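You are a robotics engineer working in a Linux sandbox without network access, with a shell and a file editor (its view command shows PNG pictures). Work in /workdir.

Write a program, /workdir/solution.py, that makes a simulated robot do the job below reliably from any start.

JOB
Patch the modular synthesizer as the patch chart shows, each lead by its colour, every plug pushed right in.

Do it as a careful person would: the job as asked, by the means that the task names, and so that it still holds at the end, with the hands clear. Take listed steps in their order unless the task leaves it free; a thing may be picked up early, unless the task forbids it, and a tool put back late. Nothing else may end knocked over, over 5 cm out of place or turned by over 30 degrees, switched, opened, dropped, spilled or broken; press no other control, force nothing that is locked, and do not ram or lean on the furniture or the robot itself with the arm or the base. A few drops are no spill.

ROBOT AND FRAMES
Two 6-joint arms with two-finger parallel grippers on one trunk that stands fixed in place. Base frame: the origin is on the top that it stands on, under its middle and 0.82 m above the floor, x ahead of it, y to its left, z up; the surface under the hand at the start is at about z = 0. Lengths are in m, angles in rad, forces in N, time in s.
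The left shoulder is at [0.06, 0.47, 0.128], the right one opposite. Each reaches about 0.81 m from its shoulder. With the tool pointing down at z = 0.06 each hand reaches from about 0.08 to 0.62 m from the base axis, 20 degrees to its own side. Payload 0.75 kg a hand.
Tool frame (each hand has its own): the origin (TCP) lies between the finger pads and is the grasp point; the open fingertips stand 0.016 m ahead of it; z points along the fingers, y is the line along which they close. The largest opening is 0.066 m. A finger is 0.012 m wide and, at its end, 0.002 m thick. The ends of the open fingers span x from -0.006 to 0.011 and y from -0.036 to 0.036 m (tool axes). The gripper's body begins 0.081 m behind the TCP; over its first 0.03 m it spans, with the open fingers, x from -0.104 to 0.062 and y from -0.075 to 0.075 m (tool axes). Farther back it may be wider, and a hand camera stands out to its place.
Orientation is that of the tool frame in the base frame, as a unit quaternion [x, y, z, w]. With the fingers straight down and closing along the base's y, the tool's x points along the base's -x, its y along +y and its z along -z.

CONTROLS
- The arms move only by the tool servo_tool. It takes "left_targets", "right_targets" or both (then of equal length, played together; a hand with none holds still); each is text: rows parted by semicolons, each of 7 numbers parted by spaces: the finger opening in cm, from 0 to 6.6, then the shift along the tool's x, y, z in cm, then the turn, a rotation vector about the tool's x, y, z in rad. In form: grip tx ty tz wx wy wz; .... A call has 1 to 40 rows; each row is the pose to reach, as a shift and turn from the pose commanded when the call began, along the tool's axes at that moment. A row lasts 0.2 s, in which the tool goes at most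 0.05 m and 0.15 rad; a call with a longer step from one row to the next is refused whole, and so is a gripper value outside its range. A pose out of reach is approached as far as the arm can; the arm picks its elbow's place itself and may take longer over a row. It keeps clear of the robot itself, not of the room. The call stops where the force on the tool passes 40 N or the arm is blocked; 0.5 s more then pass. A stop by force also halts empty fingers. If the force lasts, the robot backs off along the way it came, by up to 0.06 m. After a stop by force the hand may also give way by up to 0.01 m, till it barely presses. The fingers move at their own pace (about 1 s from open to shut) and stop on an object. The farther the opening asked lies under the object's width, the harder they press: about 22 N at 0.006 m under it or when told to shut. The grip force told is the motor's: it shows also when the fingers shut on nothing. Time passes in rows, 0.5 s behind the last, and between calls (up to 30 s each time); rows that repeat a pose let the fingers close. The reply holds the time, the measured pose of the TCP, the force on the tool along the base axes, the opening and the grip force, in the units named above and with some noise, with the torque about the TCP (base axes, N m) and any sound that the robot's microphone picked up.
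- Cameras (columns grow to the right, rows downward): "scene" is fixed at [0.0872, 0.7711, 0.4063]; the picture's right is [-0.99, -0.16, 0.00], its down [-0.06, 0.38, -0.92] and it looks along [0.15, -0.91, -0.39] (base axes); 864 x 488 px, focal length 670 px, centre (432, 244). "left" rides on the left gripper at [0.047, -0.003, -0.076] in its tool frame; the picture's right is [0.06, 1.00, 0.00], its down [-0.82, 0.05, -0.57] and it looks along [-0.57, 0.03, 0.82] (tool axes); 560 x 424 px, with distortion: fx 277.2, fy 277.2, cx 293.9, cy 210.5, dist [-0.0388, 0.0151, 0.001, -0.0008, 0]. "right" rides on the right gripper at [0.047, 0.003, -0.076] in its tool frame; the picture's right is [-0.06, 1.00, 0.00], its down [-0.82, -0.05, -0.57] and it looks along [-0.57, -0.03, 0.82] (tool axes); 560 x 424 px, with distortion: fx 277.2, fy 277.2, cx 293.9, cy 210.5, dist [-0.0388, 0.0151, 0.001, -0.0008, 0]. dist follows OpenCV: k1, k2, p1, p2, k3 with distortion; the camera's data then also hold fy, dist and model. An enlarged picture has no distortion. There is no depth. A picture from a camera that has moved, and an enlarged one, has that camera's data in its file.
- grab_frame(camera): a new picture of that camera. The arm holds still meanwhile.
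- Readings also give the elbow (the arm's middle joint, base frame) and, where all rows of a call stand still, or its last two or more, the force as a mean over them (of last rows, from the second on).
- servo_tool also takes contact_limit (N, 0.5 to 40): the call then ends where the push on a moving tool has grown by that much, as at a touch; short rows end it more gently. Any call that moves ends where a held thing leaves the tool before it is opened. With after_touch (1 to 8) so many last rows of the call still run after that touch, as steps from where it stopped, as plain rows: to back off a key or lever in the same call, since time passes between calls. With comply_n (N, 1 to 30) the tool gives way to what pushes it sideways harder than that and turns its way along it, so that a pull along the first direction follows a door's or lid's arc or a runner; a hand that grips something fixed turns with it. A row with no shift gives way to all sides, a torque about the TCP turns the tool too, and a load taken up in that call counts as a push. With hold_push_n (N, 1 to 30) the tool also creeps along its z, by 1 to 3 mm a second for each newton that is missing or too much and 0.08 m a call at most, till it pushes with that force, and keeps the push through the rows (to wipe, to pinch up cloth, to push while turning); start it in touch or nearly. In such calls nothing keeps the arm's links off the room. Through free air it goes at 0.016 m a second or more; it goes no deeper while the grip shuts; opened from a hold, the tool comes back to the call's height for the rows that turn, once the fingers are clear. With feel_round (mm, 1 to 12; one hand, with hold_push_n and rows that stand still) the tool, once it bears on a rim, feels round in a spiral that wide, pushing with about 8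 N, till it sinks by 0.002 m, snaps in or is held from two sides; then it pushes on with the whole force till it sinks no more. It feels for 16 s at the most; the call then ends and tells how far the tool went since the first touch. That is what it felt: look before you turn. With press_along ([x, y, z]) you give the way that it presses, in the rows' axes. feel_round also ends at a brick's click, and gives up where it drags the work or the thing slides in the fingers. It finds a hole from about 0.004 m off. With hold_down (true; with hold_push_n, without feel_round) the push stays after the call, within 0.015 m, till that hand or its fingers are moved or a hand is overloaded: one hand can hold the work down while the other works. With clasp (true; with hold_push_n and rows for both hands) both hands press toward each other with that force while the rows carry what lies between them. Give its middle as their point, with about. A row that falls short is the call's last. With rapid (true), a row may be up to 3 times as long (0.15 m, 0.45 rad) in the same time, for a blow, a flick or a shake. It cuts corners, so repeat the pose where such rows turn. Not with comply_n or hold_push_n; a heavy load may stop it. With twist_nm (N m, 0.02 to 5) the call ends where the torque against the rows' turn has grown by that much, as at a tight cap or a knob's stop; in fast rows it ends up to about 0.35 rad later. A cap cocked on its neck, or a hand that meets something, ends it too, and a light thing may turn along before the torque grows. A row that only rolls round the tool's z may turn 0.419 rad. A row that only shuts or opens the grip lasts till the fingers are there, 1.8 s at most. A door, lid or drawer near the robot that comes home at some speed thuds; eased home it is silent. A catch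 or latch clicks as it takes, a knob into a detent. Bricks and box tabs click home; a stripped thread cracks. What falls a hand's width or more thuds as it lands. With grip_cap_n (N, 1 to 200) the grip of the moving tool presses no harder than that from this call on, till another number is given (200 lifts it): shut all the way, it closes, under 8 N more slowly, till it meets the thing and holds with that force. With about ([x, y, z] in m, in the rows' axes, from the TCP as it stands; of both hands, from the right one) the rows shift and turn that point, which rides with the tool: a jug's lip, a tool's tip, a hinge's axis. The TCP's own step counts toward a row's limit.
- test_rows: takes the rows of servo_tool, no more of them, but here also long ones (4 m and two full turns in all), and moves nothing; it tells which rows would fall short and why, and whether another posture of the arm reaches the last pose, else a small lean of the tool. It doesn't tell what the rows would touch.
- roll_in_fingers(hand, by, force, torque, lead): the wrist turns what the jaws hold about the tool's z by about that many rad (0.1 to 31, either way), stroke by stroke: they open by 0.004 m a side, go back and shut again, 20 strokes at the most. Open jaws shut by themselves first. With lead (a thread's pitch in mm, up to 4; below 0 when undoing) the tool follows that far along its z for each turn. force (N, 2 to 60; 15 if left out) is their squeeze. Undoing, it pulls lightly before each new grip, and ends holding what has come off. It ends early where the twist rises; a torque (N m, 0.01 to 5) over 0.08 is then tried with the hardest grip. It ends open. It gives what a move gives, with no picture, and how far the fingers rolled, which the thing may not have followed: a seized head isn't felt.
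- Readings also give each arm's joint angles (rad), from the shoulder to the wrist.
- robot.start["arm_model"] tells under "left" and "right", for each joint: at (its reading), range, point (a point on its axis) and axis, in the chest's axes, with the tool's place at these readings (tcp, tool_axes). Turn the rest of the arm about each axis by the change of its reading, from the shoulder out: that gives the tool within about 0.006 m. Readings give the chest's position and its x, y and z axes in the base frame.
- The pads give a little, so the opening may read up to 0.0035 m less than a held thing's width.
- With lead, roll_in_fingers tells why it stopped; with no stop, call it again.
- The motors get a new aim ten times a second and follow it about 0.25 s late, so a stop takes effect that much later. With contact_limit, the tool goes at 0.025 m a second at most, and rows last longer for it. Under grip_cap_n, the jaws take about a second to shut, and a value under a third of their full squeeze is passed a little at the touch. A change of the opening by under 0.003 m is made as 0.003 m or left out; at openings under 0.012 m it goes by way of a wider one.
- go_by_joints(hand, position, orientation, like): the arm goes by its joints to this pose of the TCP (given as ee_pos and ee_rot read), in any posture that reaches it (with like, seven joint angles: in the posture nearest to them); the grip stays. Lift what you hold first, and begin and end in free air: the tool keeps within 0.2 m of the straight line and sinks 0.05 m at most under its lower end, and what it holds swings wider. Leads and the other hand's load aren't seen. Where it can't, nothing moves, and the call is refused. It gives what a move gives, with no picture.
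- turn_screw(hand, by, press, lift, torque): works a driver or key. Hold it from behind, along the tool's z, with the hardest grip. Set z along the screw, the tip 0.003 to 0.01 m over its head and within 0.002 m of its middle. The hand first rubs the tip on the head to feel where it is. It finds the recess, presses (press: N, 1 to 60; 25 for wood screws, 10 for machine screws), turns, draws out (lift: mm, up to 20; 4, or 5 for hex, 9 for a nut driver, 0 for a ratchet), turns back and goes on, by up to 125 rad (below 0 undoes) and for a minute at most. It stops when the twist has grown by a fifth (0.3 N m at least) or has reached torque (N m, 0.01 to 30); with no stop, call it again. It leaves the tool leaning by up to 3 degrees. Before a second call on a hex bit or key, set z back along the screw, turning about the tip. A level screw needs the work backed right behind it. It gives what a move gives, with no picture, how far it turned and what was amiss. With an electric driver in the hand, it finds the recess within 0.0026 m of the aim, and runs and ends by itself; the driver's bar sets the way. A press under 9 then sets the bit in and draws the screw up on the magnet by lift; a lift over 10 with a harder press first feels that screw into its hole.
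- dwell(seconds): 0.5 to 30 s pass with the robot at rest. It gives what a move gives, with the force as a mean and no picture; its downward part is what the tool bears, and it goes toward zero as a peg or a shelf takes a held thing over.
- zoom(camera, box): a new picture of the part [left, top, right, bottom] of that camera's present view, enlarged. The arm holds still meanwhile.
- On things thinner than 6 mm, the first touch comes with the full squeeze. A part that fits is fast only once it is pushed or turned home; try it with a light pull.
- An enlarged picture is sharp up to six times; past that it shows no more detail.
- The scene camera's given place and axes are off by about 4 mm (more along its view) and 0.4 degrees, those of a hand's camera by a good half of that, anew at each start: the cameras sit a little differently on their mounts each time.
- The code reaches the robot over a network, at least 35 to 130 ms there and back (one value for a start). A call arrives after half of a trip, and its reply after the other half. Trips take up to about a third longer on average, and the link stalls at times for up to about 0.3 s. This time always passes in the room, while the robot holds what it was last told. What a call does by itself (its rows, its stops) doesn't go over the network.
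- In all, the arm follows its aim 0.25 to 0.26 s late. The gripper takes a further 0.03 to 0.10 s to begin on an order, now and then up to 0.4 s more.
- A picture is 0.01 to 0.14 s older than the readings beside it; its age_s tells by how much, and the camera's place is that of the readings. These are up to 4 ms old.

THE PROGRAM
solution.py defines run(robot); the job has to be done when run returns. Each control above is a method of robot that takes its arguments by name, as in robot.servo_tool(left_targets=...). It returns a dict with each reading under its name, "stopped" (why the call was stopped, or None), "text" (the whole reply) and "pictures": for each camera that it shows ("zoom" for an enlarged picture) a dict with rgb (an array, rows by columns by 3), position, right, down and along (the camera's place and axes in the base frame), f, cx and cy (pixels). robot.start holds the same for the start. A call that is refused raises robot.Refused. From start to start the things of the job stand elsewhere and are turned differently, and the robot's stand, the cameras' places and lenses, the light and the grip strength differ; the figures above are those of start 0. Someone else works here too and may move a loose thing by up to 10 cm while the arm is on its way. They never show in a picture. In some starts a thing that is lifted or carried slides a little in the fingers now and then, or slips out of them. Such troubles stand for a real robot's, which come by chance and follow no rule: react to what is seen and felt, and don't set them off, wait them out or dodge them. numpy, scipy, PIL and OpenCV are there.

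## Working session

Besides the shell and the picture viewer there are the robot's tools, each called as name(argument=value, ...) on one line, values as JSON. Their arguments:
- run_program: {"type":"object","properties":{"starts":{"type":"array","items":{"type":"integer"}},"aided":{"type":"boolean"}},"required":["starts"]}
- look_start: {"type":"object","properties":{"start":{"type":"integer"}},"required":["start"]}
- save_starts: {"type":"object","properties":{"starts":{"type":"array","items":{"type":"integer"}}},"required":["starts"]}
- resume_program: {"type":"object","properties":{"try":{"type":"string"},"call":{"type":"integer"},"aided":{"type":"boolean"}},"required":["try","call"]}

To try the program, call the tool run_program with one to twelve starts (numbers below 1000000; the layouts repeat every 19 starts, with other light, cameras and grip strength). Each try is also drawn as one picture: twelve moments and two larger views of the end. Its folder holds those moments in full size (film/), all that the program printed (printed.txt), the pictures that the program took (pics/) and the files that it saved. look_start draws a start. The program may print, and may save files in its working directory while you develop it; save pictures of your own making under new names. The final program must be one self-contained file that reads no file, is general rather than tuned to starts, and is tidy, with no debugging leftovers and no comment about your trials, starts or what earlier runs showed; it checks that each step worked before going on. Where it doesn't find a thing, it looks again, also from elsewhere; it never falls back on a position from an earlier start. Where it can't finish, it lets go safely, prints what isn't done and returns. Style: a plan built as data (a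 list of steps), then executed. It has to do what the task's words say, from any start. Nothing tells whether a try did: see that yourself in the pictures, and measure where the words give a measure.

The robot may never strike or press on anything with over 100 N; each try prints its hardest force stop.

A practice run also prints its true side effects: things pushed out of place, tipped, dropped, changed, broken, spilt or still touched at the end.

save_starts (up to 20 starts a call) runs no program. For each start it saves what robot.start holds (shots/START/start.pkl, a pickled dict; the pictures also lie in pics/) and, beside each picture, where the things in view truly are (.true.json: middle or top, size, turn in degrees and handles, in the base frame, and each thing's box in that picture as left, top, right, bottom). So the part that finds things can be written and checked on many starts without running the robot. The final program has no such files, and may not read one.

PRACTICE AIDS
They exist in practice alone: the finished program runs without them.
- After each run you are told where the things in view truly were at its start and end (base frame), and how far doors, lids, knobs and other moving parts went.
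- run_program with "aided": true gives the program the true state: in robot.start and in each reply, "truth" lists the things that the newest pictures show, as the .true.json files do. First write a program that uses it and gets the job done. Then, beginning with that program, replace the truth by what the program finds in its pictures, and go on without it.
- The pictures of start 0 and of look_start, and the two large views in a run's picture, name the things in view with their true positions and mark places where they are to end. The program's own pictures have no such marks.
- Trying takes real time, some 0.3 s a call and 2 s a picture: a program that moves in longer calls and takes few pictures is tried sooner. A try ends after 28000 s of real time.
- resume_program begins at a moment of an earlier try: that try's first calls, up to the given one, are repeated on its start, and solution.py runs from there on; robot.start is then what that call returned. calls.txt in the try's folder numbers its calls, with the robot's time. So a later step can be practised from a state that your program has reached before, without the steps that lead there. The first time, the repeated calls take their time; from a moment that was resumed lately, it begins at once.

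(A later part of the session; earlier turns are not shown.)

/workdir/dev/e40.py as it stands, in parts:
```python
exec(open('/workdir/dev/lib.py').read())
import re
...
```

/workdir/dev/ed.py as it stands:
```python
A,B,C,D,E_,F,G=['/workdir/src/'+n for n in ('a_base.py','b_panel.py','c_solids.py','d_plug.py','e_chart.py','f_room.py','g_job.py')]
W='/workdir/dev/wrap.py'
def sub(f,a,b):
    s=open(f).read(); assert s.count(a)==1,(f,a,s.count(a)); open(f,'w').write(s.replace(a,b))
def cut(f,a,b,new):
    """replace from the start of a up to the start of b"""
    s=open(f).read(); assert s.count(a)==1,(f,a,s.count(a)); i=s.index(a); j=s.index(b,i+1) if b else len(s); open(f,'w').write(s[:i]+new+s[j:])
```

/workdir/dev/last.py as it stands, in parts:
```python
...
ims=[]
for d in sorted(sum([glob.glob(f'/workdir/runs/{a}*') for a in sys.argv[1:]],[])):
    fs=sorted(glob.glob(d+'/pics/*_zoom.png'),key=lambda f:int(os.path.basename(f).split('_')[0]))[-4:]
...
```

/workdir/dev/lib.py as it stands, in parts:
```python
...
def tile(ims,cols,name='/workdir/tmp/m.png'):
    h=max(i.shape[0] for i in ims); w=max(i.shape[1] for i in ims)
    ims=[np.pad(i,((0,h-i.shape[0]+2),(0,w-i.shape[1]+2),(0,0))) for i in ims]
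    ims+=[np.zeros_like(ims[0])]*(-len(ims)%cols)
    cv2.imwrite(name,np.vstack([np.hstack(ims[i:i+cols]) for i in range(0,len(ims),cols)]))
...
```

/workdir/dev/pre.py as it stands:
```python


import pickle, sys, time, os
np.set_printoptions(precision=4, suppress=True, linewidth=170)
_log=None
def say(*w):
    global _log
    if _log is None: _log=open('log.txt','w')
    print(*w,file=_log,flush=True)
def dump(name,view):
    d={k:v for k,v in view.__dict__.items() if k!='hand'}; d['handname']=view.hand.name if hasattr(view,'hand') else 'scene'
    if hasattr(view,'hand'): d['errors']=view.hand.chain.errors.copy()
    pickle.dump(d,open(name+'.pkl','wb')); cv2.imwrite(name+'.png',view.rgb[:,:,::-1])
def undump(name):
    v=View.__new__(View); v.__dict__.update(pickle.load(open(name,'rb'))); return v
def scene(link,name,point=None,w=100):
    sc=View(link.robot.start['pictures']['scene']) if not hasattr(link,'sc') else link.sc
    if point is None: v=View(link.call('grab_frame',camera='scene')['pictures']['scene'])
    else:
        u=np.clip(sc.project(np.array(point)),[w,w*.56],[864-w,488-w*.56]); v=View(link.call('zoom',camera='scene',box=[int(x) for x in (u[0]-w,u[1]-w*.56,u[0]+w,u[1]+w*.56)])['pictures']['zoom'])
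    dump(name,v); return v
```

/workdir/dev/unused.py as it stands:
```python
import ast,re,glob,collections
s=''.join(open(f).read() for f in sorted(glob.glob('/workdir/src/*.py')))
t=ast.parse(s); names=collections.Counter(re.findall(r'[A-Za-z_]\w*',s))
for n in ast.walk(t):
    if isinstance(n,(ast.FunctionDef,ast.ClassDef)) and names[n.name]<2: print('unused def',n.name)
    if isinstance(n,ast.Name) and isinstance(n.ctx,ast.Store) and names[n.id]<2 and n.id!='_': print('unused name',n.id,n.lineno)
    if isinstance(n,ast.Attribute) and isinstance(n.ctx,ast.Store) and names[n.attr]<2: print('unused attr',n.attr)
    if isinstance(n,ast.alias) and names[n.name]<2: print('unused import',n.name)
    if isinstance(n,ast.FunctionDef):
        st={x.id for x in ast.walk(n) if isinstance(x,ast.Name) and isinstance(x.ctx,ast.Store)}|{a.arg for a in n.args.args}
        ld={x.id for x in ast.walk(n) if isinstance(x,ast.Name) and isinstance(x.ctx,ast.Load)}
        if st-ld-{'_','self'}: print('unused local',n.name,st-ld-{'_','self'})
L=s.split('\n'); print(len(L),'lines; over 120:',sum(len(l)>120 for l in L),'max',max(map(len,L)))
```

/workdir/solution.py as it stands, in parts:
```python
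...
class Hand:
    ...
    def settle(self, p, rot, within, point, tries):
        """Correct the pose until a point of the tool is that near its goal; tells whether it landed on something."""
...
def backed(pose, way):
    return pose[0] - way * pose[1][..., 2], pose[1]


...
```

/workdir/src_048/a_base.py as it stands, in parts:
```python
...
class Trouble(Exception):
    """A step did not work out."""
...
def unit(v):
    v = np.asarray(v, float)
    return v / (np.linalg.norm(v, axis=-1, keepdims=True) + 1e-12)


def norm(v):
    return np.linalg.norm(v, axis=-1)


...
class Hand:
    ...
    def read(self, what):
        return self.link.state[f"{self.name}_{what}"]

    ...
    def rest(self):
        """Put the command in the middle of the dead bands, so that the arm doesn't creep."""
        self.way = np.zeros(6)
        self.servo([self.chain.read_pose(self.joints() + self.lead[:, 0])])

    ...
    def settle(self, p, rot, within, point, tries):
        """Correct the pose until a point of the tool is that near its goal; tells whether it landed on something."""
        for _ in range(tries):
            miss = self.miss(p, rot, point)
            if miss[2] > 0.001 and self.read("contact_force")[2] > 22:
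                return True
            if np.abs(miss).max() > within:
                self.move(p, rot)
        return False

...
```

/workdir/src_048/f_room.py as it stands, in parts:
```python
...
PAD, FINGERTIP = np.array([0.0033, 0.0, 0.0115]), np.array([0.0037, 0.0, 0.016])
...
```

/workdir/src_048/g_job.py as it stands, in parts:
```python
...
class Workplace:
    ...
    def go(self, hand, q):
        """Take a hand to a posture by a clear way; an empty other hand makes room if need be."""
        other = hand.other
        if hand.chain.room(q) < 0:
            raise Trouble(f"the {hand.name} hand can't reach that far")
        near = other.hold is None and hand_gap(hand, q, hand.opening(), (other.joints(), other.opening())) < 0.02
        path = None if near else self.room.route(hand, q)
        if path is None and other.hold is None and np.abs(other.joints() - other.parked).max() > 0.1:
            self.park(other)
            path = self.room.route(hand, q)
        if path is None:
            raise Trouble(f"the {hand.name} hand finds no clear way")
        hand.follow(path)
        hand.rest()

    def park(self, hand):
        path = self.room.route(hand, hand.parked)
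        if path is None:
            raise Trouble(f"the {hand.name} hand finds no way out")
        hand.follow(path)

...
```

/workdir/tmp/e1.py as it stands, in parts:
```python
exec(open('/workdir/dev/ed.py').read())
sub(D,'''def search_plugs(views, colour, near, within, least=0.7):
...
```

View /workdir/tmp/m.png

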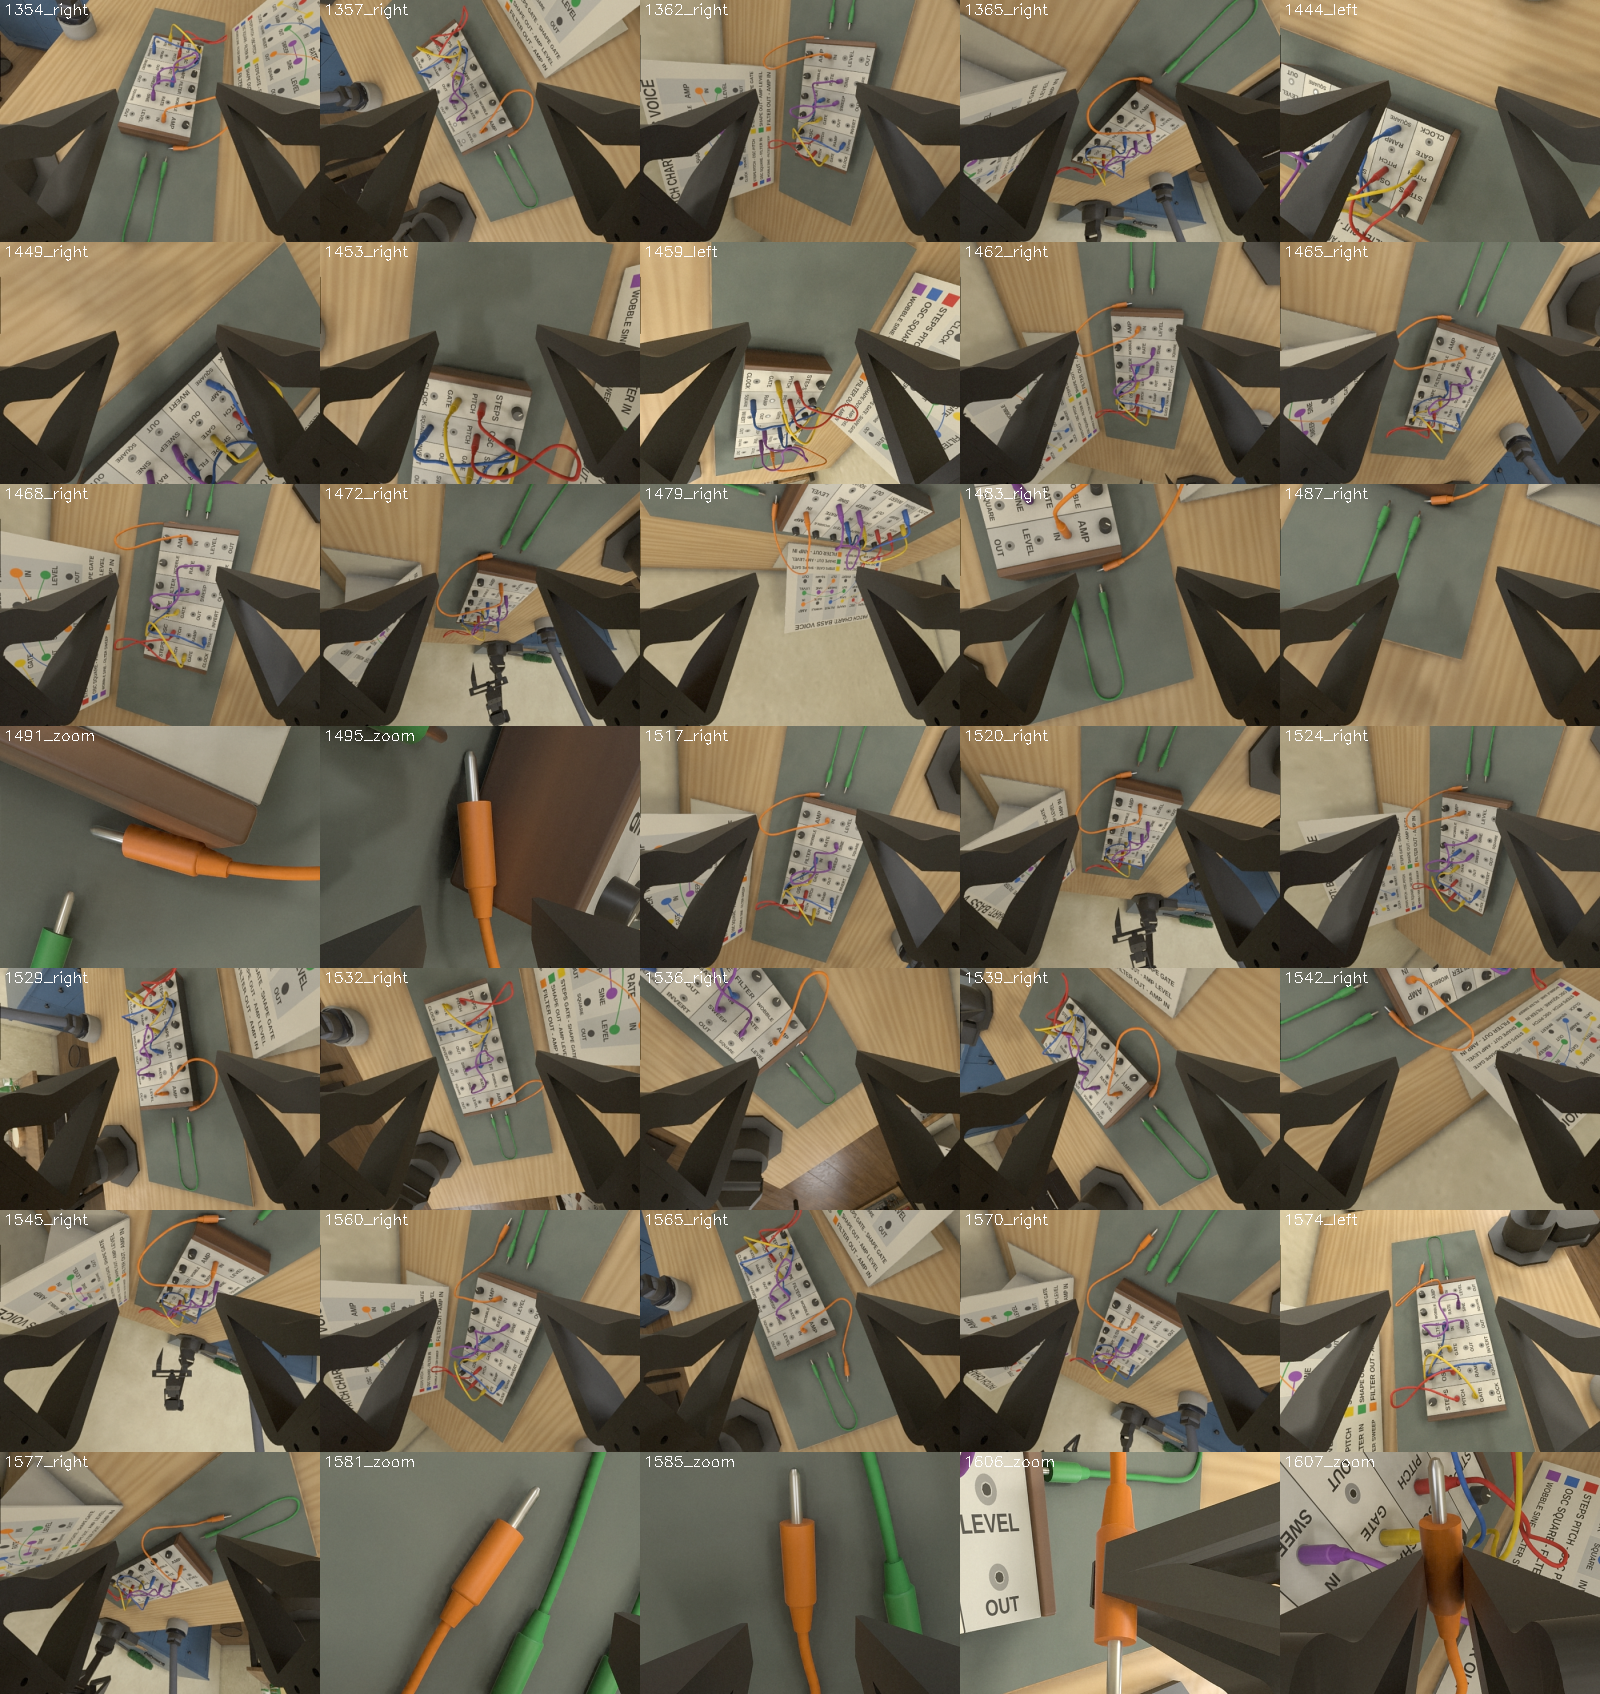

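```bash
cd /workdir; sed -n 1423,1440p runs/048_start68/calls.txt | awk '{printf "%s@%s:%s ", $1,$2,substr($4,1,2)}'; echo; grep -h -E -B1 -A3 "settle \w+ True" runs/0{3,4}*/log.txt | cut -c1-130 | head -120; grep -c -E "settle \w+ (True|False)" runs/04[14]*/log.txt
```

```text
1423@2337.4:zo 1424@2343.3:se 1425@2346.4:se 1426@2347.2:se 1427@2348.4:se 1428@2349.3:se 1429@2350.3:se 1430@2351.8:se 1431@2352.8:se 1432@2353.8:se 1433@2354.7:se 1434@2355.5:se 1435@2356.7:se 1436@2357.5:go 1437@2358.7:se 1438@2359.8:se 1439@2360.6:se 1440@2365.7:se 
[278 461s]  grasp right ((1.8),'[-9.7 0. 11.8][-90.  0.]',(0.024)) {'left': (1.1),'right': (0.4)}
[284 468s]  settle right True [-1.6,-5.8,24.0] [ 0.7 -0.1 1.1]
[285 468s]  miss right [ 0.9 -0.2 1.2] [-3.3,-7.9,15.6]
[286 470s]  grip force 33.0
[286 470s]  close_on ('right','[-9.7 0. 11.8][-90.  0.]','w',0.0088,'at',[ 230.7,-266.9, 24.7],'z',[-0.,0.06,-1. ],'err',[1.1,0.8,
--
[1599 2662s]  miss right [0.8 2.7 3.4] [0.9,-3.5,15.0]
[1601 2664s]  settle right True [0.3,2.2,22.4] [0.2 2.1 2.7]
[1602 2665s]  miss right [0.2 2.2 3. ] [-0.3,-2.2,18.6]
[1603 2666s]  grip force 18.2
[1603 2666s] SAY orange lead,jack (3,2): the right hand has no plug in its fingers; trying again
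--
[323 516s]  miss right [0.6 0.2 1.4] [-0.2,-0.6,7.3]
[325 518s]  settle right True [2.1,-3.1,23.2] [0.4 0.4 1.1]
[327 520s]  grip force 30.3
[327 520s]  close_on ('right','[-5.2 0. 11.9][90. 0.]','w',0.0021,'at',[ 233.3,-215.2, 24.3],'z',[ 0.,-0.01,-1. ],'err',[0.1,0.4,1
[329 521s] hand_over right yellow (2,0)
--
[420 669s]  miss right [-4.4 1.  1.8] [-2.7,-0.1,12.3]
[422 671s]  settle right True [-16.8,-12.9,25.4] [-3.1 0.9 1.6]
[423 672s]  miss right [-3.4 1.2 1.9] [-5.3,-4.7,17.8]
[424 673s]  settle right True [-13.2,-9.0,25.9] [-3.  1.1 1.6]
[425 674s]  miss right [-3.2 1.2 1.6] [-7.4,-5.2,21.7]
[426 675s]  grip force 29.8
[426 675s]  close_on ('right','[10.8 0. 10.1][-75.  0.]','w',0.0021,'at',[ 308.1,-211.8, 22.8],'z',[ 0.03,0.65,-0.76],'err',[ 1.4,
--
[344 534s]  miss right [2.6 2.6 4.8] [0.8,0.5,12.9]
[346 536s]  settle right True [0.4,1.3,22.2] [1.9 2.3 4.8]
[347 537s]  miss right [2. 2.1 4.9] [-0.5,0.9,16.0]
[348 538s]  settle right True [1.1,3.0,26.9] [2.6 2. 4.4]
[349 538s]  miss right [2.8 2. 4.5] [-0.1,0.5,19.6]
[350 540s]  settle right True [1.8,0.8,31.6] [2.6 2. 4.1]
[351 540s]  miss right [2.6 1.9 4.2] [-0.4,-0.1,25.2]
[351 540s]  settle right True [-0.4,-0.1,25.2] [2.6 1.9 4.2]
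[352 541s]  miss right [2.7 2. 4.3] [0.3,-0.2,22.5]
[352 541s]  settle right True [0.3,-0.2,22.5] [2.7 2. 4.3]
[353 542s]  miss right [2.7 2. 4.3] [-0.2,0.7,21.7]
[353 542s] SAY yellow lead,jack (0,1): the right hand doesn't get to the plug; trying again
[353 542s] recover yellow (0,1)
runs/041_start21/log.txt:0
runs/041_start27/log.txt:0
runs/041_start28/log.txt:2
runs/041_start32/log.txt:2
runs/041_start33/log.txt:0
runs/041_start35/log.txt:2
runs/044_start34/log.txt:6
runs/044_start41/log.txt:2
runs/044_start44/log.txt:2
runs/044_start49/log.txt:0
runs/044_start50/log.txt:1
runs/044_start56/log.txt:9
```

```bash
cd /workdir; grep -h -E "  miss " runs/04[14]*/log.txt | python3 -c "
import sys,re,numpy as np
R=[]
for l in sys.stdin:
    a=re.findall(r'\[([^\]]*)\]',l)[1:]
    m=np.array(a[0].replace(',',' ').split(),float); f=np.array(a[1].replace(',',' ').split(),float); R.append((np.linalg.norm(f),f@m/np.linalg.norm(m)))
R=np.array(R); print(len(R),np.percentile(R,[50,90,97,100],axis=0).round(1).T)"
python3 - <<'E'
exec(open('/workdir/dev/ed.py').read())
sub(A,'''            miss = self.miss(p, rot, point)
            if miss[2] > 0.001 and self.read("contact_force")[2] > 22:
                return True
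''','''            miss, force = self.miss(p, rot, point), np.array(self.read("contact_force"))
            if norm(miss) > 0.001 and max(force[2], force @ unit(miss)) > 22:
                return True
''')
sub(G,'''            hand.rest()
            if norm(hand.miss(*pose, PAD)) < (0.004 if landed else within):
                break
        else:
            raise Trouble(f"the {hand.name} hand doesn't get to the plug")
''','''            hand.rest()
            miss = norm(hand.miss(*pose, PAD))
            if landed or miss < within:
                break
        if miss > (0.0045 if landed else within):
            raise Trouble(f"the {hand.name} hand doesn't get to the plug")
''')
E
grep -n -A22 "def close_on" src/g_job.py; grep -n "settle(" src/*.py
```

```text
270 [[ 5.3 12.2 16.4 25.2]
 [ 0.4  8.1 13.3 19.8]]
339:    def close_on(self, hand, hold, pose):
340-        """Go in along the fingers and grip a plug."""
341-        hand.move(*backed(pose, 0.009))
342-        hand.settle(*backed(pose, 0.009), 0.0015, PAD, 2)
343-        hand.move(*pose, pace=0.004)
344-        for within in (0.0015, 0.0015, 0.002, 0.0025, 0.003, 0.003):
345-            landed = hand.settle(*pose, 0.0007, PAD, 3)
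346-            hand.rest()
347-            miss = norm(hand.miss(*pose, PAD))
348-            if landed or miss < within:
349-                break
350-        if miss > (0.0045 if landed else within):
351-            raise Trouble(f"the {hand.name} hand doesn't get to the plug")
352-        hand.set_grip(0.0)
353-        self.check_held(hand)
354-        hand.hold = hold
355-
356-    def check_held(self, hand):
357-        if not hand.grips_plug():
358-            raise Trouble(f"the {hand.name} hand has no plug in its fingers")
359-
360-    def let_go(self, hand, opening, way):
361-        """Open the fingers and back out along them, as far as the arm can."""
src/a_base.py:392:    def settle(self, p, rot, within, point, tries):
src/g_job.py:342:        hand.settle(*backed(pose, 0.009), 0.0015, PAD, 2)
src/g_job.py:345:            landed = hand.settle(*pose, 0.0007, PAD, 3)
src/g_job.py:447:            hand.settle(p + 0.02 * UP, rot, 0.003, hand.hold[0], 2)
src/g_job.py:594:        hand.settle(path[0], rot, 0.002, PAD, 2)
```

```bash
cd /workdir; python3 - <<'E'
exec(open('/workdir/dev/ed.py').read())
sub(G,'''        hand.settle(*backed(pose, 0.009), 0.0015, PAD, 2)
''','''        if hand.settle(*backed(pose, 0.009), 0.0015, PAD, 2):
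            raise Trouble(f"the {hand.name} hand meets something on its way to the plug")
''')
E
python3 dev/unused.py; mkdir -p src_049; cp src/*.py src_049/; cat src/*.py > solution.py; python3 -m py_compile solution.py
```

```text
unused import numpy
2447 lines; over 120: 0 max 120
```

run_program(starts=[69,70,71,72,73,74,75,76,77,78,79,80])

```text
start 69: the program ran to its end; ended at 2307 s after 1434 calls; force stops 0; side effects: none; picture: runs/049_start69/film.png
truly, at the start (base frame, m): red patch lead middle [0.181, 0.243, 0.01]; red plug middle [0.163, 0.148, 0.013], turned 136.0 degrees; red plug middle [0.207, 0.15, 0.013], turned 146.0 degrees; yellow patch lead middle [0.206, -0.353, 0.01]; yellow plug middle [0.18, -0.261, 0.013], turned 22.0 degrees; yellow plug middle [0.224, -0.259, 0.013], turned 33.0 degrees; blue patch lead middle [0.273, 0.247, 0.01]; blue plug middle [0.255, 0.152, 0.013], turned 157.0 degrees; blue plug middle [0.299, 0.154, 0.013], turned 139.0 degrees; green patch lead middle [0.298, -0.35, 0.01]; green plug middle [0.272, -0.257, 0.013], turned 22.0 degrees; green plug middle [0.316, -0.255, 0.013], turned 28.0 degrees; purple patch lead middle [0.365, 0.25, 0.01]; purple plug middle [0.347, 0.156, 0.013], turned 93.0 degrees; purple plug middle [0.391, 0.158, 0.013], turned 158.0 degrees; orange patch lead middle [0.39, -0.346, 0.01]
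truly, at the end (base frame, m): red patch lead middle [0.335, 0.038, 0.105]; red plug middle [0.282, 0.021, 0.064], turned -151.0 degrees; red plug middle [0.28, 0.069, 0.064], turned -141.0 degrees; yellow patch lead middle [0.262, -0.007, 0.084]; yellow plug middle [0.284, -0.027, 0.064], turned 136.0 degrees; yellow plug middle [0.246, 0.068, 0.064], turned -169.0 degrees; blue patch lead middle [0.291, -0.002, 0.12]; blue plug middle [0.214, 0.018, 0.064], turned -149.0 degrees; blue plug middle [0.286, -0.075, 0.064], turned -179.0 degrees; green patch lead middle [0.285, -0.103, 0.133]; green plug middle [0.25, -0.028, 0.064], turned -30.0 degrees; green plug middle [0.256, -0.172, 0.064], turned -95.0 degrees; purple patch lead middle [0.299, -0.104, 0.088]; purple plug middle [0.252, -0.076, 0.064], turned 114.0 degrees; purple plug middle [0.254, -0.124, 0.064], turned 38.0 degrees; orange patch lead middle [0.253, -0.11, 0.099]
red lead, jack (1, 0): the left hand doesn't get to the plug; trying again

start 70: the program ran to its end; ended at 2517 s after 1445 calls; force stops 0; side effects: none; picture: runs/049_start70/film.png
truly, at the start (base frame, m): red patch lead middle [0.255, 0.226, 0.01]; red plug middle [0.233, 0.132, 0.013], turned 94.0 degrees; red plug middle [0.277, 0.132, 0.013], turned 55.0 degrees; yellow patch lead middle [0.258, -0.371, 0.01]; yellow plug middle [0.235, -0.277, 0.013], turned 106.0 degrees; yellow plug middle [0.279, -0.277, 0.013], turned 130.0 degrees; blue patch lead middle [0.347, 0.226, 0.01]; blue plug middle [0.325, 0.132, 0.013], turned 149.0 degrees; blue plug middle [0.369, 0.133, 0.013], turned 48.0 degrees; green patch lead middle [0.35, -0.37, 0.01]; green plug middle [0.327, -0.277, 0.013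], turned 96.0 degrees; green plug middle [0.371, -0.276, 0.013], turned 102.0 degrees; purple patch lead middle [0.438, 0.227, 0.01]; purple plug middle [0.417, 0.133, 0.013], turned 98.0 degrees; purple plug middle [0.461, 0.133, 0.013], turned 139.0 degrees; orange patch lead middle [0.442, -0.37, 0.01]
truly, at the end (base frame, m): red patch lead middle [0.335, 0.071, 0.1]; red plug middle [0.346, 0.0, 0.064], turned 170.0 degrees; red plug middle [0.346, 0.047, 0.064], turned -150.0 degrees; yellow patch lead middle [0.356, -0.034, 0.102]; yellow plug middle [0.312, 0.047, 0.064], turned 19.0 degrees; yellow plug middle [0.347, -0.048, 0.064], turned -91.0 degrees; blue patch lead middle [0.351, -0.026, 0.114]; blue plug middle [0.347, -0.096, 0.064], turned -8.0 degrees; blue plug middle [0.279, -0.001, 0.064], turned -78.0 degrees; green patch lead middle [0.309, -0.111, 0.103]; green plug middle [0.314, -0.193, 0.064], turned 94.0 degrees; green plug middle [0.313, -0.049, 0.064], turned 27.0 degrees; purple patch lead middle [0.357, -0.114, 0.129]; purple plug middle [0.313, -0.145, 0.064], turned 145.0 degrees; purple plug middle [0.313, -0.097, 0.064], turned -93.0 degrees; orange patch lead middle [0.333, -0.15, 0.12]
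yellow lead, jack (0, 1): the right hand finds no clear way; trying again
yellow lead, jack (0, 1): the plug has shifted in the fingers; trying again
blue lead: the left hand has missed the cord

start 71: the program ran to its end; ended at 2659 s after 1606 calls; force stops 0; side effects: none; picture: runs/049_start71/film.png
truly, at the start (base frame, m): red patch lead middle [0.242, 0.236, 0.01]; red plug middle [0.222, 0.141, 0.013], turned 96.0 degrees; red plug middle [0.266, 0.142, 0.013], turned 55.0 degrees; yellow patch lead middle [0.253, -0.361, 0.01]; yellow plug middle [0.229, -0.268, 0.013], turned 109.0 degrees; yellow plug middle [0.273, -0.267, 0.013], turned 130.0 degrees; blue patch lead middle [0.334, 0.237, 0.01]; blue plug middle [0.314, 0.143, 0.013], turned 151.0 degrees; blue plug middle [0.358, 0.144, 0.013], turned 47.0 degrees; green patch lead middle [0.345, -0.359, 0.01]; green plug middle [0.321, -0.266, 0.013], turned 96.0 degrees; green plug middle [0.365, -0.265, 0.013], turned 98.0 degrees; purple patch lead middle [0.426, 0.239, 0.01]; purple plug middle [0.406, 0.145, 0.013], turned 99.0 degrees; purple plug middle [0.45, 0.146, 0.013], turned 139.0 degrees; orange patch lead middle [0.437, -0.358, 0.01]
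truly, at the end (base frame, m): red patch lead middle [0.319, 0.079, 0.094]; red plug middle [0.338, 0.011, 0.064], turned 144.0 degrees; red plug middle [0.337, 0.059, 0.064], turned -101.0 degrees; yellow patch lead middle [0.349, -0.02, 0.103]; yellow plug middle [0.303, 0.059, 0.064], turned 24.0 degrees; yellow plug middle [0.339, -0.037, 0.064], turned -43.0 degrees; blue patch lead middle [0.325, -0.017, 0.12]; blue plug middle [0.34, -0.085, 0.064], turned -110.0 degrees; blue plug middle [0.27, 0.01, 0.064], turned -36.0 degrees; green patch lead middle [0.284, -0.123, 0.108]; green plug middle [0.307, -0.181, 0.064], turned 31.0 degrees; green plug middle [0.305, -0.038, 0.064], turned -30.0 degrees; purple patch lead middle [0.353, -0.115, 0.085]; purple plug middle [0.306, -0.085, 0.064], turned 110.0 degrees; purple plug middle [0.307, -0.133, 0.064], turned -6.0 degrees; orange patch lead middle [0.341, -0.113, 0.115]

start 72: the program ran to its end; ended at 2190 s after 1332 calls; force stops 0; side effects: none; picture: runs/049_start72/film.png
truly, at the start (base frame, m): red patch lead middle [0.187, 0.272, 0.01]; red plug middle [0.171, 0.177, 0.013], turned 98.0 degrees; red plug middle [0.215, 0.18, 0.013], turned 58.0 degrees; yellow patch lead middle [0.225, -0.324, 0.01]; yellow plug middle [0.197, -0.231, 0.013], turned 112.0 degrees; yellow plug middle [0.241, -0.229, 0.013], turned 134.0 degrees; blue patch lead middle [0.278, 0.278, 0.01]; blue plug middle [0.263, 0.183, 0.013], turned 153.0 degrees; blue plug middle [0.306, 0.185, 0.013], turned 50.0 degrees; green patch lead middle [0.317, -0.318, 0.01]; green plug middle [0.289, -0.226, 0.013], turned 99.0 degrees; green plug middle [0.333, -0.223, 0.013], turned 105.0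 degrees; purple patch lead middle [0.37, 0.284, 0.01]; purple plug middle [0.354, 0.189, 0.013], turned 100.0 degrees; purple plug middle [0.398, 0.191, 0.013], turned 142.0 degrees; orange patch lead middle [0.409, -0.312, 0.01]
truly, at the end (base frame, m): red patch lead middle [0.338, 0.072, 0.09]; red plug middle [0.289, 0.099, 0.064], turned -148.0 degrees; red plug middle [0.292, 0.051, 0.064], turned -65.0 degrees; yellow patch lead middle [0.316, 0.069, 0.11]; yellow plug middle [0.255, 0.097, 0.064], turned 112.0 degrees; yellow plug middle [0.295, 0.003, 0.064], turned -73.0 degrees; blue patch lead middle [0.294, 0.025, 0.103]; blue plug middle [0.298, -0.045, 0.064], turned -143.0 degrees; blue plug middle [0.224, 0.047, 0.064], turned -96.0 degrees; green patch lead middle [0.27, -0.074, 0.15]; green plug middle [0.27, -0.143, 0.064], turned -53.0 degrees; green plug middle [0.261, 0.001, 0.064], turned 84.0 degrees; purple patch lead middle [0.316, -0.058, 0.098]; purple plug middle [0.267, -0.095, 0.064], turned -132.0 degrees; purple plug middle [0.264, -0.047, 0.064], turned 144.0 degrees; orange patch lead middle [0.296, -0.076, 0.124]

start 73: the program ran to its end; ended at 2550 s after 1535 calls; force stops 0; side effects: none; picture: runs/049_start73/film.png
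truly, at the start (base frame, m): red patch lead middle [0.211, 0.235, 0.01]; red plug middle [0.189, 0.141, 0.013], turned 94.0 degrees; red plug middle [0.233, 0.141, 0.013], turned 54.0 degrees; yellow patch lead middle [0.216, -0.362, 0.01]; yellow plug middle [0.193, -0.268, 0.013], turned 108.0 degrees; yellow plug middle [0.237, -0.268, 0.013], turned 131.0 degrees; blue patch lead middle [0.302, 0.235, 0.01]; blue plug middle [0.281, 0.142, 0.013], turned 149.0 degrees; blue plug middle [0.325, 0.142, 0.013], turned 47.0 degrees; green patch lead middle [0.308, -0.361, 0.01]; green plug middle [0.285, -0.268, 0.013], turned 94.0 degrees; green plug middle [0.329, -0.267, 0.013], turned 102.0 degrees; purple patch lead middle [0.394, 0.236, 0.01]; purple plug middle [0.373, 0.142, 0.013], turned 100.0 degrees; purple plug middle [0.417, 0.143, 0.013], turned 139.0 degrees; orange patch lead middle [0.4, -0.36, 0.01]
truly, at the end (base frame, m): red patch lead middle [0.351, 0.034, 0.072]; red plug middle [0.303, 0.058, 0.064], turned 30.0 degrees; red plug middle [0.303, 0.01, 0.064], turned -105.0 degrees; yellow patch lead middle [0.328, 0.023, 0.115]; yellow plug middle [0.269, 0.057, 0.064], turned 35.0 degrees; yellow plug middle [0.304, -0.038, 0.064], turned 78.0 degrees; blue patch lead middle [0.302, -0.008, 0.107]; blue plug middle [0.304, -0.086, 0.064], turned -153.0 degrees; blue plug middle [0.236, 0.009, 0.064], turned 10.0 degrees; green patch lead middle [0.3, -0.112, 0.119]; green plug middle [0.27, -0.038, 0.064], turned -80.0 degrees; green plug middle [0.271, -0.182, 0.064], turned 66.0 degrees; purple patch lead middle [0.319, -0.103, 0.104]; purple plug middle [0.271, -0.134, 0.064], turned -161.0 degrees; purple plug middle [0.27,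 -0.087, 0.064], turned 126.0 degrees; orange patch lead middle [0.302, -0.119, 0.117]
blue lead, jack (3, 0): the pin doesn't find jack (3, 0); trying again

start 74: the program ran to its end; ended at 2332 s after 1322 calls; force stops 0; side effects: none; picture: runs/049_start74/film.png
truly, at the start (base frame, m): red patch lead middle [0.264, 0.244, 0.01]; red plug middle [0.239, 0.151, 0.013], turned 94.0 degrees; red plug middle [0.282, 0.15, 0.013], turned 52.0 degrees; yellow patch lead middle [0.243, -0.352, 0.01]; yellow plug middle [0.224, -0.257, 0.013], turned 106.0 degrees; yellow plug middle [0.268, -0.259, 0.013], turned 126.0 degrees; blue patch lead middle [0.356, 0.241, 0.01]; blue plug middle [0.331, 0.148, 0.013], turned 146.0 degrees; blue plug middle [0.374, 0.146, 0.013], turned 46.0 degrees; green patch lead middle [0.334, -0.355, 0.01]; green plug middle [0.316, -0.261, 0.013], turned 92.0 degrees; green plug middle [0.36, -0.262, 0.013], turned 98.0 degrees; purple patch lead middle [0.448, 0.238, 0.01]; purple plug middle [0.422, 0.145, 0.013], turned 97.0 degrees; purple plug middle [0.466, 0.143, 0.013], turned 138.0 degrees; orange patch lead middle [0.426, -0.359, 0.01]
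truly, at the end (base frame, m): red patch lead middle [0.325, 0.08, 0.09]; red plug middle [0.347, 0.015, 0.064], turned 91.0 degrees; red plug middle [0.349, 0.062, 0.064], turned -49.0 degrees; yellow patch lead middle [0.322, -0.012, 0.083]; yellow plug middle [0.315, 0.064, 0.064], turned 23.0 degrees; yellow plug middle [0.345, -0.034, 0.064], turned 75.0 degrees; blue patch lead middle [0.352, -0.044, 0.082]; blue plug middle [0.343, -0.081, 0.064], turned -160.0 degrees; blue plug middle [0.279, 0.017, 0.064], turned -88.0 degrees; green patch lead middle [0.345, -0.101, 0.106]; green plug middle [0.311, -0.032, 0.064], turned -95.0 degrees; green plug middle [0.306, -0.176, 0.064], turned -13.0 degrees; purple patch lead middle [0.352, -0.077, 0.11]; purple plug middle [0.309, -0.08, 0.064], turned -71.0 degrees; purple plug middle [0.308, -0.128, 0.064], turned -119.0 degrees; orange patch lead middle [0.274, -0.141, 0.11]
orange lead: the right hand has missed the cord

start 75: the program ran to its end; ended at 2833 s after 1705 calls; force stops 0; side effects: none; picture: runs/049_start75/film.png
truly, at the start (base frame, m): red patch lead middle [0.249, 0.258, 0.01]; red plug middle [0.229, 0.164, 0.013], turned 98.0 degrees; red plug middle [0.273, 0.165, 0.013], turned 57.0 degrees; yellow patch lead middle [0.266, -0.339, 0.01]; yellow plug middle [0.241, -0.245, 0.013], turned 109.0 degrees; yellow plug middle [0.285, -0.244, 0.013], turned 131.0 degrees; blue patch lead middle [0.341, 0.26, 0.01]; blue plug middle [0.321, 0.166, 0.013], turned 151.0 degrees; blue plug middle [0.365, 0.167, 0.013], turned 47.0 degrees; green patch lead middle [0.358, -0.336, 0.01]; green plug middle [0.333, -0.243, 0.013], turned 98.0 degrees; green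 plug middle [0.377, -0.242, 0.013], turned 102.0 degrees; purple patch lead middle [0.433, 0.263, 0.01]; purple plug middle [0.413, 0.169, 0.013], turned 99.0 degrees; purple plug middle [0.457, 0.17, 0.013], turned 141.0 degrees; orange patch lead middle [0.45, -0.333, 0.01]
truly, at the end (base frame, m): red patch lead middle [0.377, 0.077, 0.113]; red plug middle [0.346, 0.033, 0.064], turned 107.0 degrees; red plug middle [0.344, 0.081, 0.064], turned -175.0 degrees; yellow patch lead middle [0.352, 0.011, 0.104]; yellow plug middle [0.347, -0.015, 0.064], turned 106.0 degrees; yellow plug middle [0.31, 0.08, 0.064], turned -1.0 degrees; blue patch lead middle [0.35, 0.015, 0.123]; blue plug middle [0.278, 0.031, 0.064], turned -164.0 degrees; blue plug middle [0.348, -0.063, 0.064], turned 174.0 degrees; green patch lead middle [0.315, -0.095, 0.148]; green plug middle [0.313, -0.016, 0.064], turned -33.0 degrees; green plug middle [0.317, -0.16, 0.064], turned 76.0 degrees; purple patch lead middle [0.358, -0.069, 0.102]; purple plug middle [0.316, -0.112, 0.064], turned -39.0 degrees; purple plug middle [0.314, -0.064, 0.064], turned 92.0 degrees; orange patch lead middle [0.344, -0.087, 0.125]
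red lead, jack (0, 0): the red plug jams in jack (0, 0); trying again
red lead, jack (1, 0): the red plug jams in jack (1, 0); trying again
purple lead: the right hand has missed the cord

start 76: the program ran to its end; ended at 2335 s after 1367 calls; force stops 0; side effects: none; picture: runs/049_start76/film.png
truly, at the start (base frame, m): red patch lead middle [0.176, 0.257, 0.01]; yellow patch lead middle [0.219, -0.338, 0.01]; yellow plug middle [0.19, -0.246, 0.013], turned 110.0 degrees; yellow plug middle [0.234, -0.243, 0.013], turned 134.0 degrees; blue patch lead middle [0.268, 0.264, 0.01]; blue plug middle [0.297, 0.172, 0.013], turned 52.0 degrees; green patch lead middle [0.311, -0.331, 0.01]; green plug middle [0.282, -0.239, 0.013], turned 100.0 degrees; green plug middle [0.326, -0.236, 0.013], turned 106.0 degrees; purple patch lead middle [0.36, 0.27, 0.01]; purple plug middle [0.344, 0.175, 0.013], turned 101.0 degrees; purple plug middle [0.388, 0.178, 0.013], turned 143.0 degrees; orange patch lead middle [0.403, -0.325, 0.01]; orange plug middle [0.374, -0.233, 0.013], turned 110.0 degrees; orange plug middle [0.418, -0.23, 0.013], turned 134.0 degrees; modular synthesizer middle [0.274, -0.035, 0.037], turned -86.0 degrees
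truly, at the end (base frame, m): red patch lead middle [0.334, 0.06, 0.113]; red plug middle [0.283, 0.039, 0.064], turned 79.0 degrees; red plug middle [0.28, 0.086, 0.064], turned 23.0 degrees; yellow patch lead middle [0.305, 0.05, 0.119]; yellow plug middle [0.246, 0.084, 0.064], turned 50.0 degrees; yellow plug middle [0.287, -0.009, 0.064], turned 94.0 degrees; blue patch lead middle [0.293, -0.013, 0.094]; blue plug middle [0.29, -0.057, 0.064], turned 52.0 degrees; blue plug middle [0.215, 0.034, 0.064], turned -171.0 degrees; green patch lead middle [0.276, -0.076, 0.109]; green plug middle [0.263, -0.155, 0.064], turned 163.0 degrees; green plug middle [0.253, -0.012, 0.064], turned 54.0 degrees; purple patch lead middle [0.295, -0.115, 0.088]; purple plug middle [0.26, -0.108, 0.064], turned -140.0 degrees; purple plug middle [0.256, -0.06, 0.064], turned 172.0 degrees; orange patch lead middle [0.283, -0.099, 0.13]

start 77: the program ran to its end; ended at 2763 s after 1560 calls; force stops 0; side effects: none; picture: runs/049_start77/film.png
truly, at the start (base frame, m): yellow patch lead middle [0.221, -0.407, 0.01]; yellow plug middle [0.195, -0.314, 0.013], turned 109.0 degrees; yellow plug middle [0.239, -0.312, 0.013], turned 132.0 degrees; blue patch lead middle [0.288, 0.193, 0.01]; blue plug middle [0.27, 0.099, 0.013], turned 152.0 degrees; blue plug middle [0.314, 0.101, 0.013], turned 48.0 degrees; green patch lead middle [0.313, -0.403, 0.01]; green plug middle [0.287, -0.31, 0.013], turned 98.0 degrees; green plug middle [0.331, -0.308, 0.013], turned 103.0 degrees; purple patch lead middle [0.38, 0.197, 0.01]; purple plug middle [0.362, 0.103, 0.013], turned 100.0 degrees; purple plug middle [0.406, 0.104, 0.013], turned 141.0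 degrees; orange patch lead middle [0.405, -0.399, 0.01]; orange plug middle [0.379, -0.306, 0.013], turned 111.0 degrees; orange plug middle [0.423, -0.304, 0.013], turned 132.0 degrees; modular synthesizer middle [0.286, -0.105, 0.037], turned -88.0 degrees
truly, at the end (base frame, m): red patch lead middle [0.257, -0.007, 0.083]; red plug middle [0.295, -0.033, 0.064], turned 129.0 degrees; red plug middle [0.293, 0.015, 0.064], turned -132.0 degrees; yellow patch lead middle [0.293, -0.014, 0.082]; yellow plug middle [0.259, 0.013, 0.064], turned -110.0 degrees; yellow plug middle [0.297, -0.081, 0.064], turned 100.0 degrees; blue patch lead middle [0.29, -0.07, 0.09]; blue plug middle [0.3, -0.129, 0.064], turned 43.0 degrees; blue plug middle [0.227, -0.036, 0.064], turned -154.0 degrees; green patch lead middle [0.282, -0.157, 0.148]; green plug middle [0.264, -0.083, 0.064], turned -147.0 degrees; green plug middle [0.27, -0.226, 0.064], turned 175.0 degrees; purple patch lead middle [0.311, -0.145, 0.116]; purple plug middle [0.268, -0.179, 0.064], turned 135.0 degrees; purple plug middle [0.266, -0.131, 0.064], turned -125.0 degrees; orange patch lead middle [0.306, -0.161, 0.123]
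purple lead, jack (4, 1): the right hand doesn't get to the plug; trying again
purple lead, jack (4, 1): the right hand doesn't get to the plug; trying again
purple lead, jack (4, 1): the right hand finds no clear way; trying again
purple lead, jack (4, 1): the right hand finds no clear way; trying again

start 78: the program ran to its end; ended at 3201 s after 1762 calls; force stops 0; side effects: none; picture: runs/049_start78/film.png
truly, at the start (base frame, m): red patch lead middle [0.21, 0.31, 0.01]; red plug middle [0.189, 0.216, 0.013], turned 96.0 degrees; red plug middle [0.233, 0.216, 0.013], turned 54.0 degrees; yellow patch lead middle [0.215, -0.287, 0.01]; yellow plug middle [0.192, -0.193, 0.013], turned 108.0 degrees; yellow plug middle [0.236, -0.193, 0.013], turned 129.0 degrees; blue patch lead middle [0.302, 0.311, 0.01]; blue plug middle [0.281, 0.217, 0.013], turned 150.0 degrees; blue plug middle [0.325, 0.217, 0.013], turned 47.0 degrees; green patch lead middle [0.307, -0.286, 0.01]; green plug middle [0.284, -0.192, 0.013], turned 95.0 degrees; green plug middle [0.328, -0.192, 0.013], turned 97.0 degrees; purple patch lead middle [0.394, 0.311, 0.01]; purple plug middle [0.373, 0.217, 0.013], turned 98.0 degrees; purple plug middle [0.417, 0.218, 0.013], turned 138.0 degrees; orange patch lead middle [0.399, -0.285, 0.01]
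truly, at the end (base frame, m): red patch lead middle [0.355, 0.118, 0.101]; red plug middle [0.303, 0.084, 0.064], turned 11.0 degrees; red plug middle [0.302, 0.132, 0.064], turned -26.0 degrees; yellow patch lead middle [0.318, 0.104, 0.116]; yellow plug middle [0.268, 0.132, 0.064], turned 62.0 degrees; yellow plug middle [0.303, 0.036, 0.064], turned 80.0 degrees; blue patch lead middle [0.304, 0.019, 0.107]; blue plug middle [0.235, 0.084, 0.064], turned -150.0 degrees; blue plug middle [0.304, -0.012, 0.064], turned 43.0 degrees; green patch lead middle [0.289, -0.037, 0.14]; green plug middle [0.27, -0.108, 0.064], turned 86.0 degrees; green plug middle [0.269, 0.036, 0.064], turned 148.0 degrees; purple patch lead middle [0.321, -0.045, 0.108]; purple plug middle [0.27, -0.06, 0.064], turned 99.0 degrees; purple plug middle [0.27, -0.012, 0.064], turned 144.0 degrees; orange patch lead middle [0.309, -0.038, 0.126]
purple lead, jack (4, 1): the purple plug had to be pulled free; trying again
blue lead, jack (3, 0): jack (3, 0) has no plug in it; trying again
blue lead, jack (3, 0): the blue plug had to be pulled free; trying again

start 79: the program ran to its end; ended at 2674 s after 1519 calls; force stops 0; side effects: none; picture: runs/049_start79/film.png
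truly, at the start (base frame, m): red patch lead middle [0.226, 0.193, 0.01]; red plug middle [0.204, 0.099, 0.013], turned 96.0 degrees; red plug middle [0.248, 0.1, 0.013], turned 55.0 degrees; yellow patch lead middle [0.227, -0.403, 0.01]; yellow plug middle [0.205, -0.31, 0.013], turned 107.0 degrees; yellow plug middle [0.249, -0.309, 0.013], turned 130.0 degrees; blue patch lead middle [0.318, 0.193, 0.01]; blue plug middle [0.296, 0.1, 0.013], turned 149.0 degrees; blue plug middle [0.34, 0.1, 0.013], turned 47.0 degrees; green patch lead middle [0.319, -0.403, 0.01]; green plug middle [0.297, -0.309, 0.013], turned 96.0 degrees; green plug middle [0.341, -0.309, 0.013], turned 100.0 degrees; purple patch lead middle [0.41, 0.194, 0.01]; purple plug middle [0.388, 0.1, 0.013], turned 96.0 degrees; purple plug middle [0.432, 0.1, 0.013], turned 138.0 degrees; orange patch lead middle [0.411, -0.403, 0.01]
truly, at the end (base frame, m): red patch lead middle [0.362, -0.017, 0.097]; red plug middle [0.318, 0.016, 0.064], turned -172.0 degrees; red plug middle [0.318, -0.032, 0.064], turned 14.0 degrees; yellow patch lead middle [0.338, -0.02, 0.123]; yellow plug middle [0.284, 0.016, 0.064], turned -29.0 degrees; yellow plug middle [0.318, -0.08, 0.064], turned 56.0 degrees; blue patch lead middle [0.316, -0.046, 0.111]; blue plug middle [0.25, -0.032, 0.064], turned -160.0 degrees; blue plug middle [0.318, -0.128, 0.064], turned 70.0 degrees; green patch lead middle [0.314, -0.149, 0.129]; green plug middle [0.284, -0.08, 0.064], turned -89.0 degrees; green plug middle [0.284, -0.224, 0.064], turned -5.0 degrees; purple patch lead middle [0.335, -0.136, 0.108]; purple plug middle [0.284, -0.176, 0.064], turned -89.0 degrees; purple plug middle [0.284, -0.128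, 0.064], turned -136.0 degrees; orange patch lead middle [0.316, -0.159, 0.112]
yellow lead: the left hand has missed the cord

start 80: the program ran to its end; ended at 2392 s after 1351 calls; force stops 0; side effects: none; picture: runs/049_start80/film.png
truly, at the start (base frame, m): red patch lead middle [0.254, 0.189, 0.01]; red plug middle [0.232, 0.095, 0.013], turned 96.0 degrees; red plug middle [0.276, 0.095, 0.013], turned 53.0 degrees; yellow patch lead middle [0.253, -0.408, 0.01]; yellow plug middle [0.231, -0.314, 0.013], turned 108.0 degrees; yellow plug middle [0.275, -0.314, 0.013], turned 130.0 degrees; blue patch lead middle [0.346, 0.188, 0.01]; blue plug middle [0.324, 0.095, 0.013], turned 149.0 degrees; blue plug middle [0.368, 0.094, 0.013], turned 47.0 degrees; green patch lead middle [0.345, -0.408, 0.01]; green plug middle [0.323, -0.314, 0.013], turned 95.0 degrees; green plug middle [0.367, -0.315, 0.013], turned 98.0 degrees; purple patch lead middle [0.438, 0.188, 0.01]; purple plug middle [0.416, 0.094, 0.013], turned 96.0 degrees; purple plug middle [0.46, 0.094, 0.013], turned 139.0 degrees; orange patch lead middle [0.437, -0.409, 0.01]
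truly, at the end (base frame, m): red patch lead middle [0.393, -0.017, 0.102]; red plug middle [0.345, 0.01, 0.064], turned -166.0 degrees; red plug middle [0.345, -0.038, 0.064], turned -153.0 degrees; yellow patch lead middle [0.363, -0.004, 0.107]; yellow plug middle [0.311, 0.01, 0.064], turned -17.0 degrees; yellow plug middle [0.345, -0.086, 0.064], turned -110.0 degrees; blue patch lead middle [0.337, -0.069, 0.098]; blue plug middle [0.345, -0.134, 0.064], turned 165.0 degrees; blue plug middle [0.277, -0.038, 0.064], turned 110.0 degrees; green patch lead middle [0.319, -0.159, 0.137]; green plug middle [0.311, -0.086, 0.064], turned 72.0 degrees; green plug middle [0.31, -0.23, 0.064], turned 2.0 degrees; purple patch lead middle [0.357, -0.149, 0.116]; purple plug middle [0.311, -0.182, 0.064], turned -134.0 degrees; purple plug middle [0.311, -0.134, 0.064], turned 121.0 degrees; orange patch lead middle [0.332, -0.166, 0.12]
red lead, jack (1, 0): the left hand has no plug in its fingers; trying again
yellow lead, jack (0, 1): the right hand finds no clear way; trying again
```

```bash
cd /workdir; cat > dev/orange.py <<'E'
# the best final view of each orange plug, cropped
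exec(open('/workdir/dev/lib.py').read())
import json
rows=[]
for d in sorted(sum([glob.glob(f'/workdir/runs/{a}*') for a in sys.argv[1:]],[])):
    fs=sorted(glob.glob(d+'/pics/*.png'),key=lambda f:int(os.path.basename(f).split('_')[0]))
    k=max(i for i,f in enumerate(fs) if 'zoom' not in f); crops=[]
    for f in fs[k+1:]:
        im=cv2.imread(f); hsv=cv2.cvtColor(im,cv2.COLOR_BGR2HSV)
        m=((hsv[...,0]>6)&(hsv[...,0]<18)&(hsv[...,1]>165)&(hsv[...,2]>90)).astype(np.uint8)
        dt=cv2.distanceTransform(m,cv2.DIST_L2,3)
        for _ in range(2):
            y,x=np.unravel_index(dt.argmax(),dt.shape); r=dt[y,x]
            if r<13: break
            cv2.circle(dt,(int(x),int(y)),110,0,-1)
            if not(45<x<515 and 45<y<380): continue
            c=np.pad(im,((90,90),(90,90),(0,0)))[y:y+180,x:x+180]; c=(255*(c/255.)**.75).astype(np.uint8).copy()
            cv2.putText(c,d[-2:]+' '+os.path.basename(f)[:-9],(2,12),0,.45,(255,0,0),1); crops.append(c)
    crops=(crops[:4]+crops[4:][-4:]); rows+=crops+[np.zeros((180,180,3),np.uint8)]*(8-len(crops))
tile(rows,8)
E
python3 dev/orange.py 049
```

```text
(no output)
```

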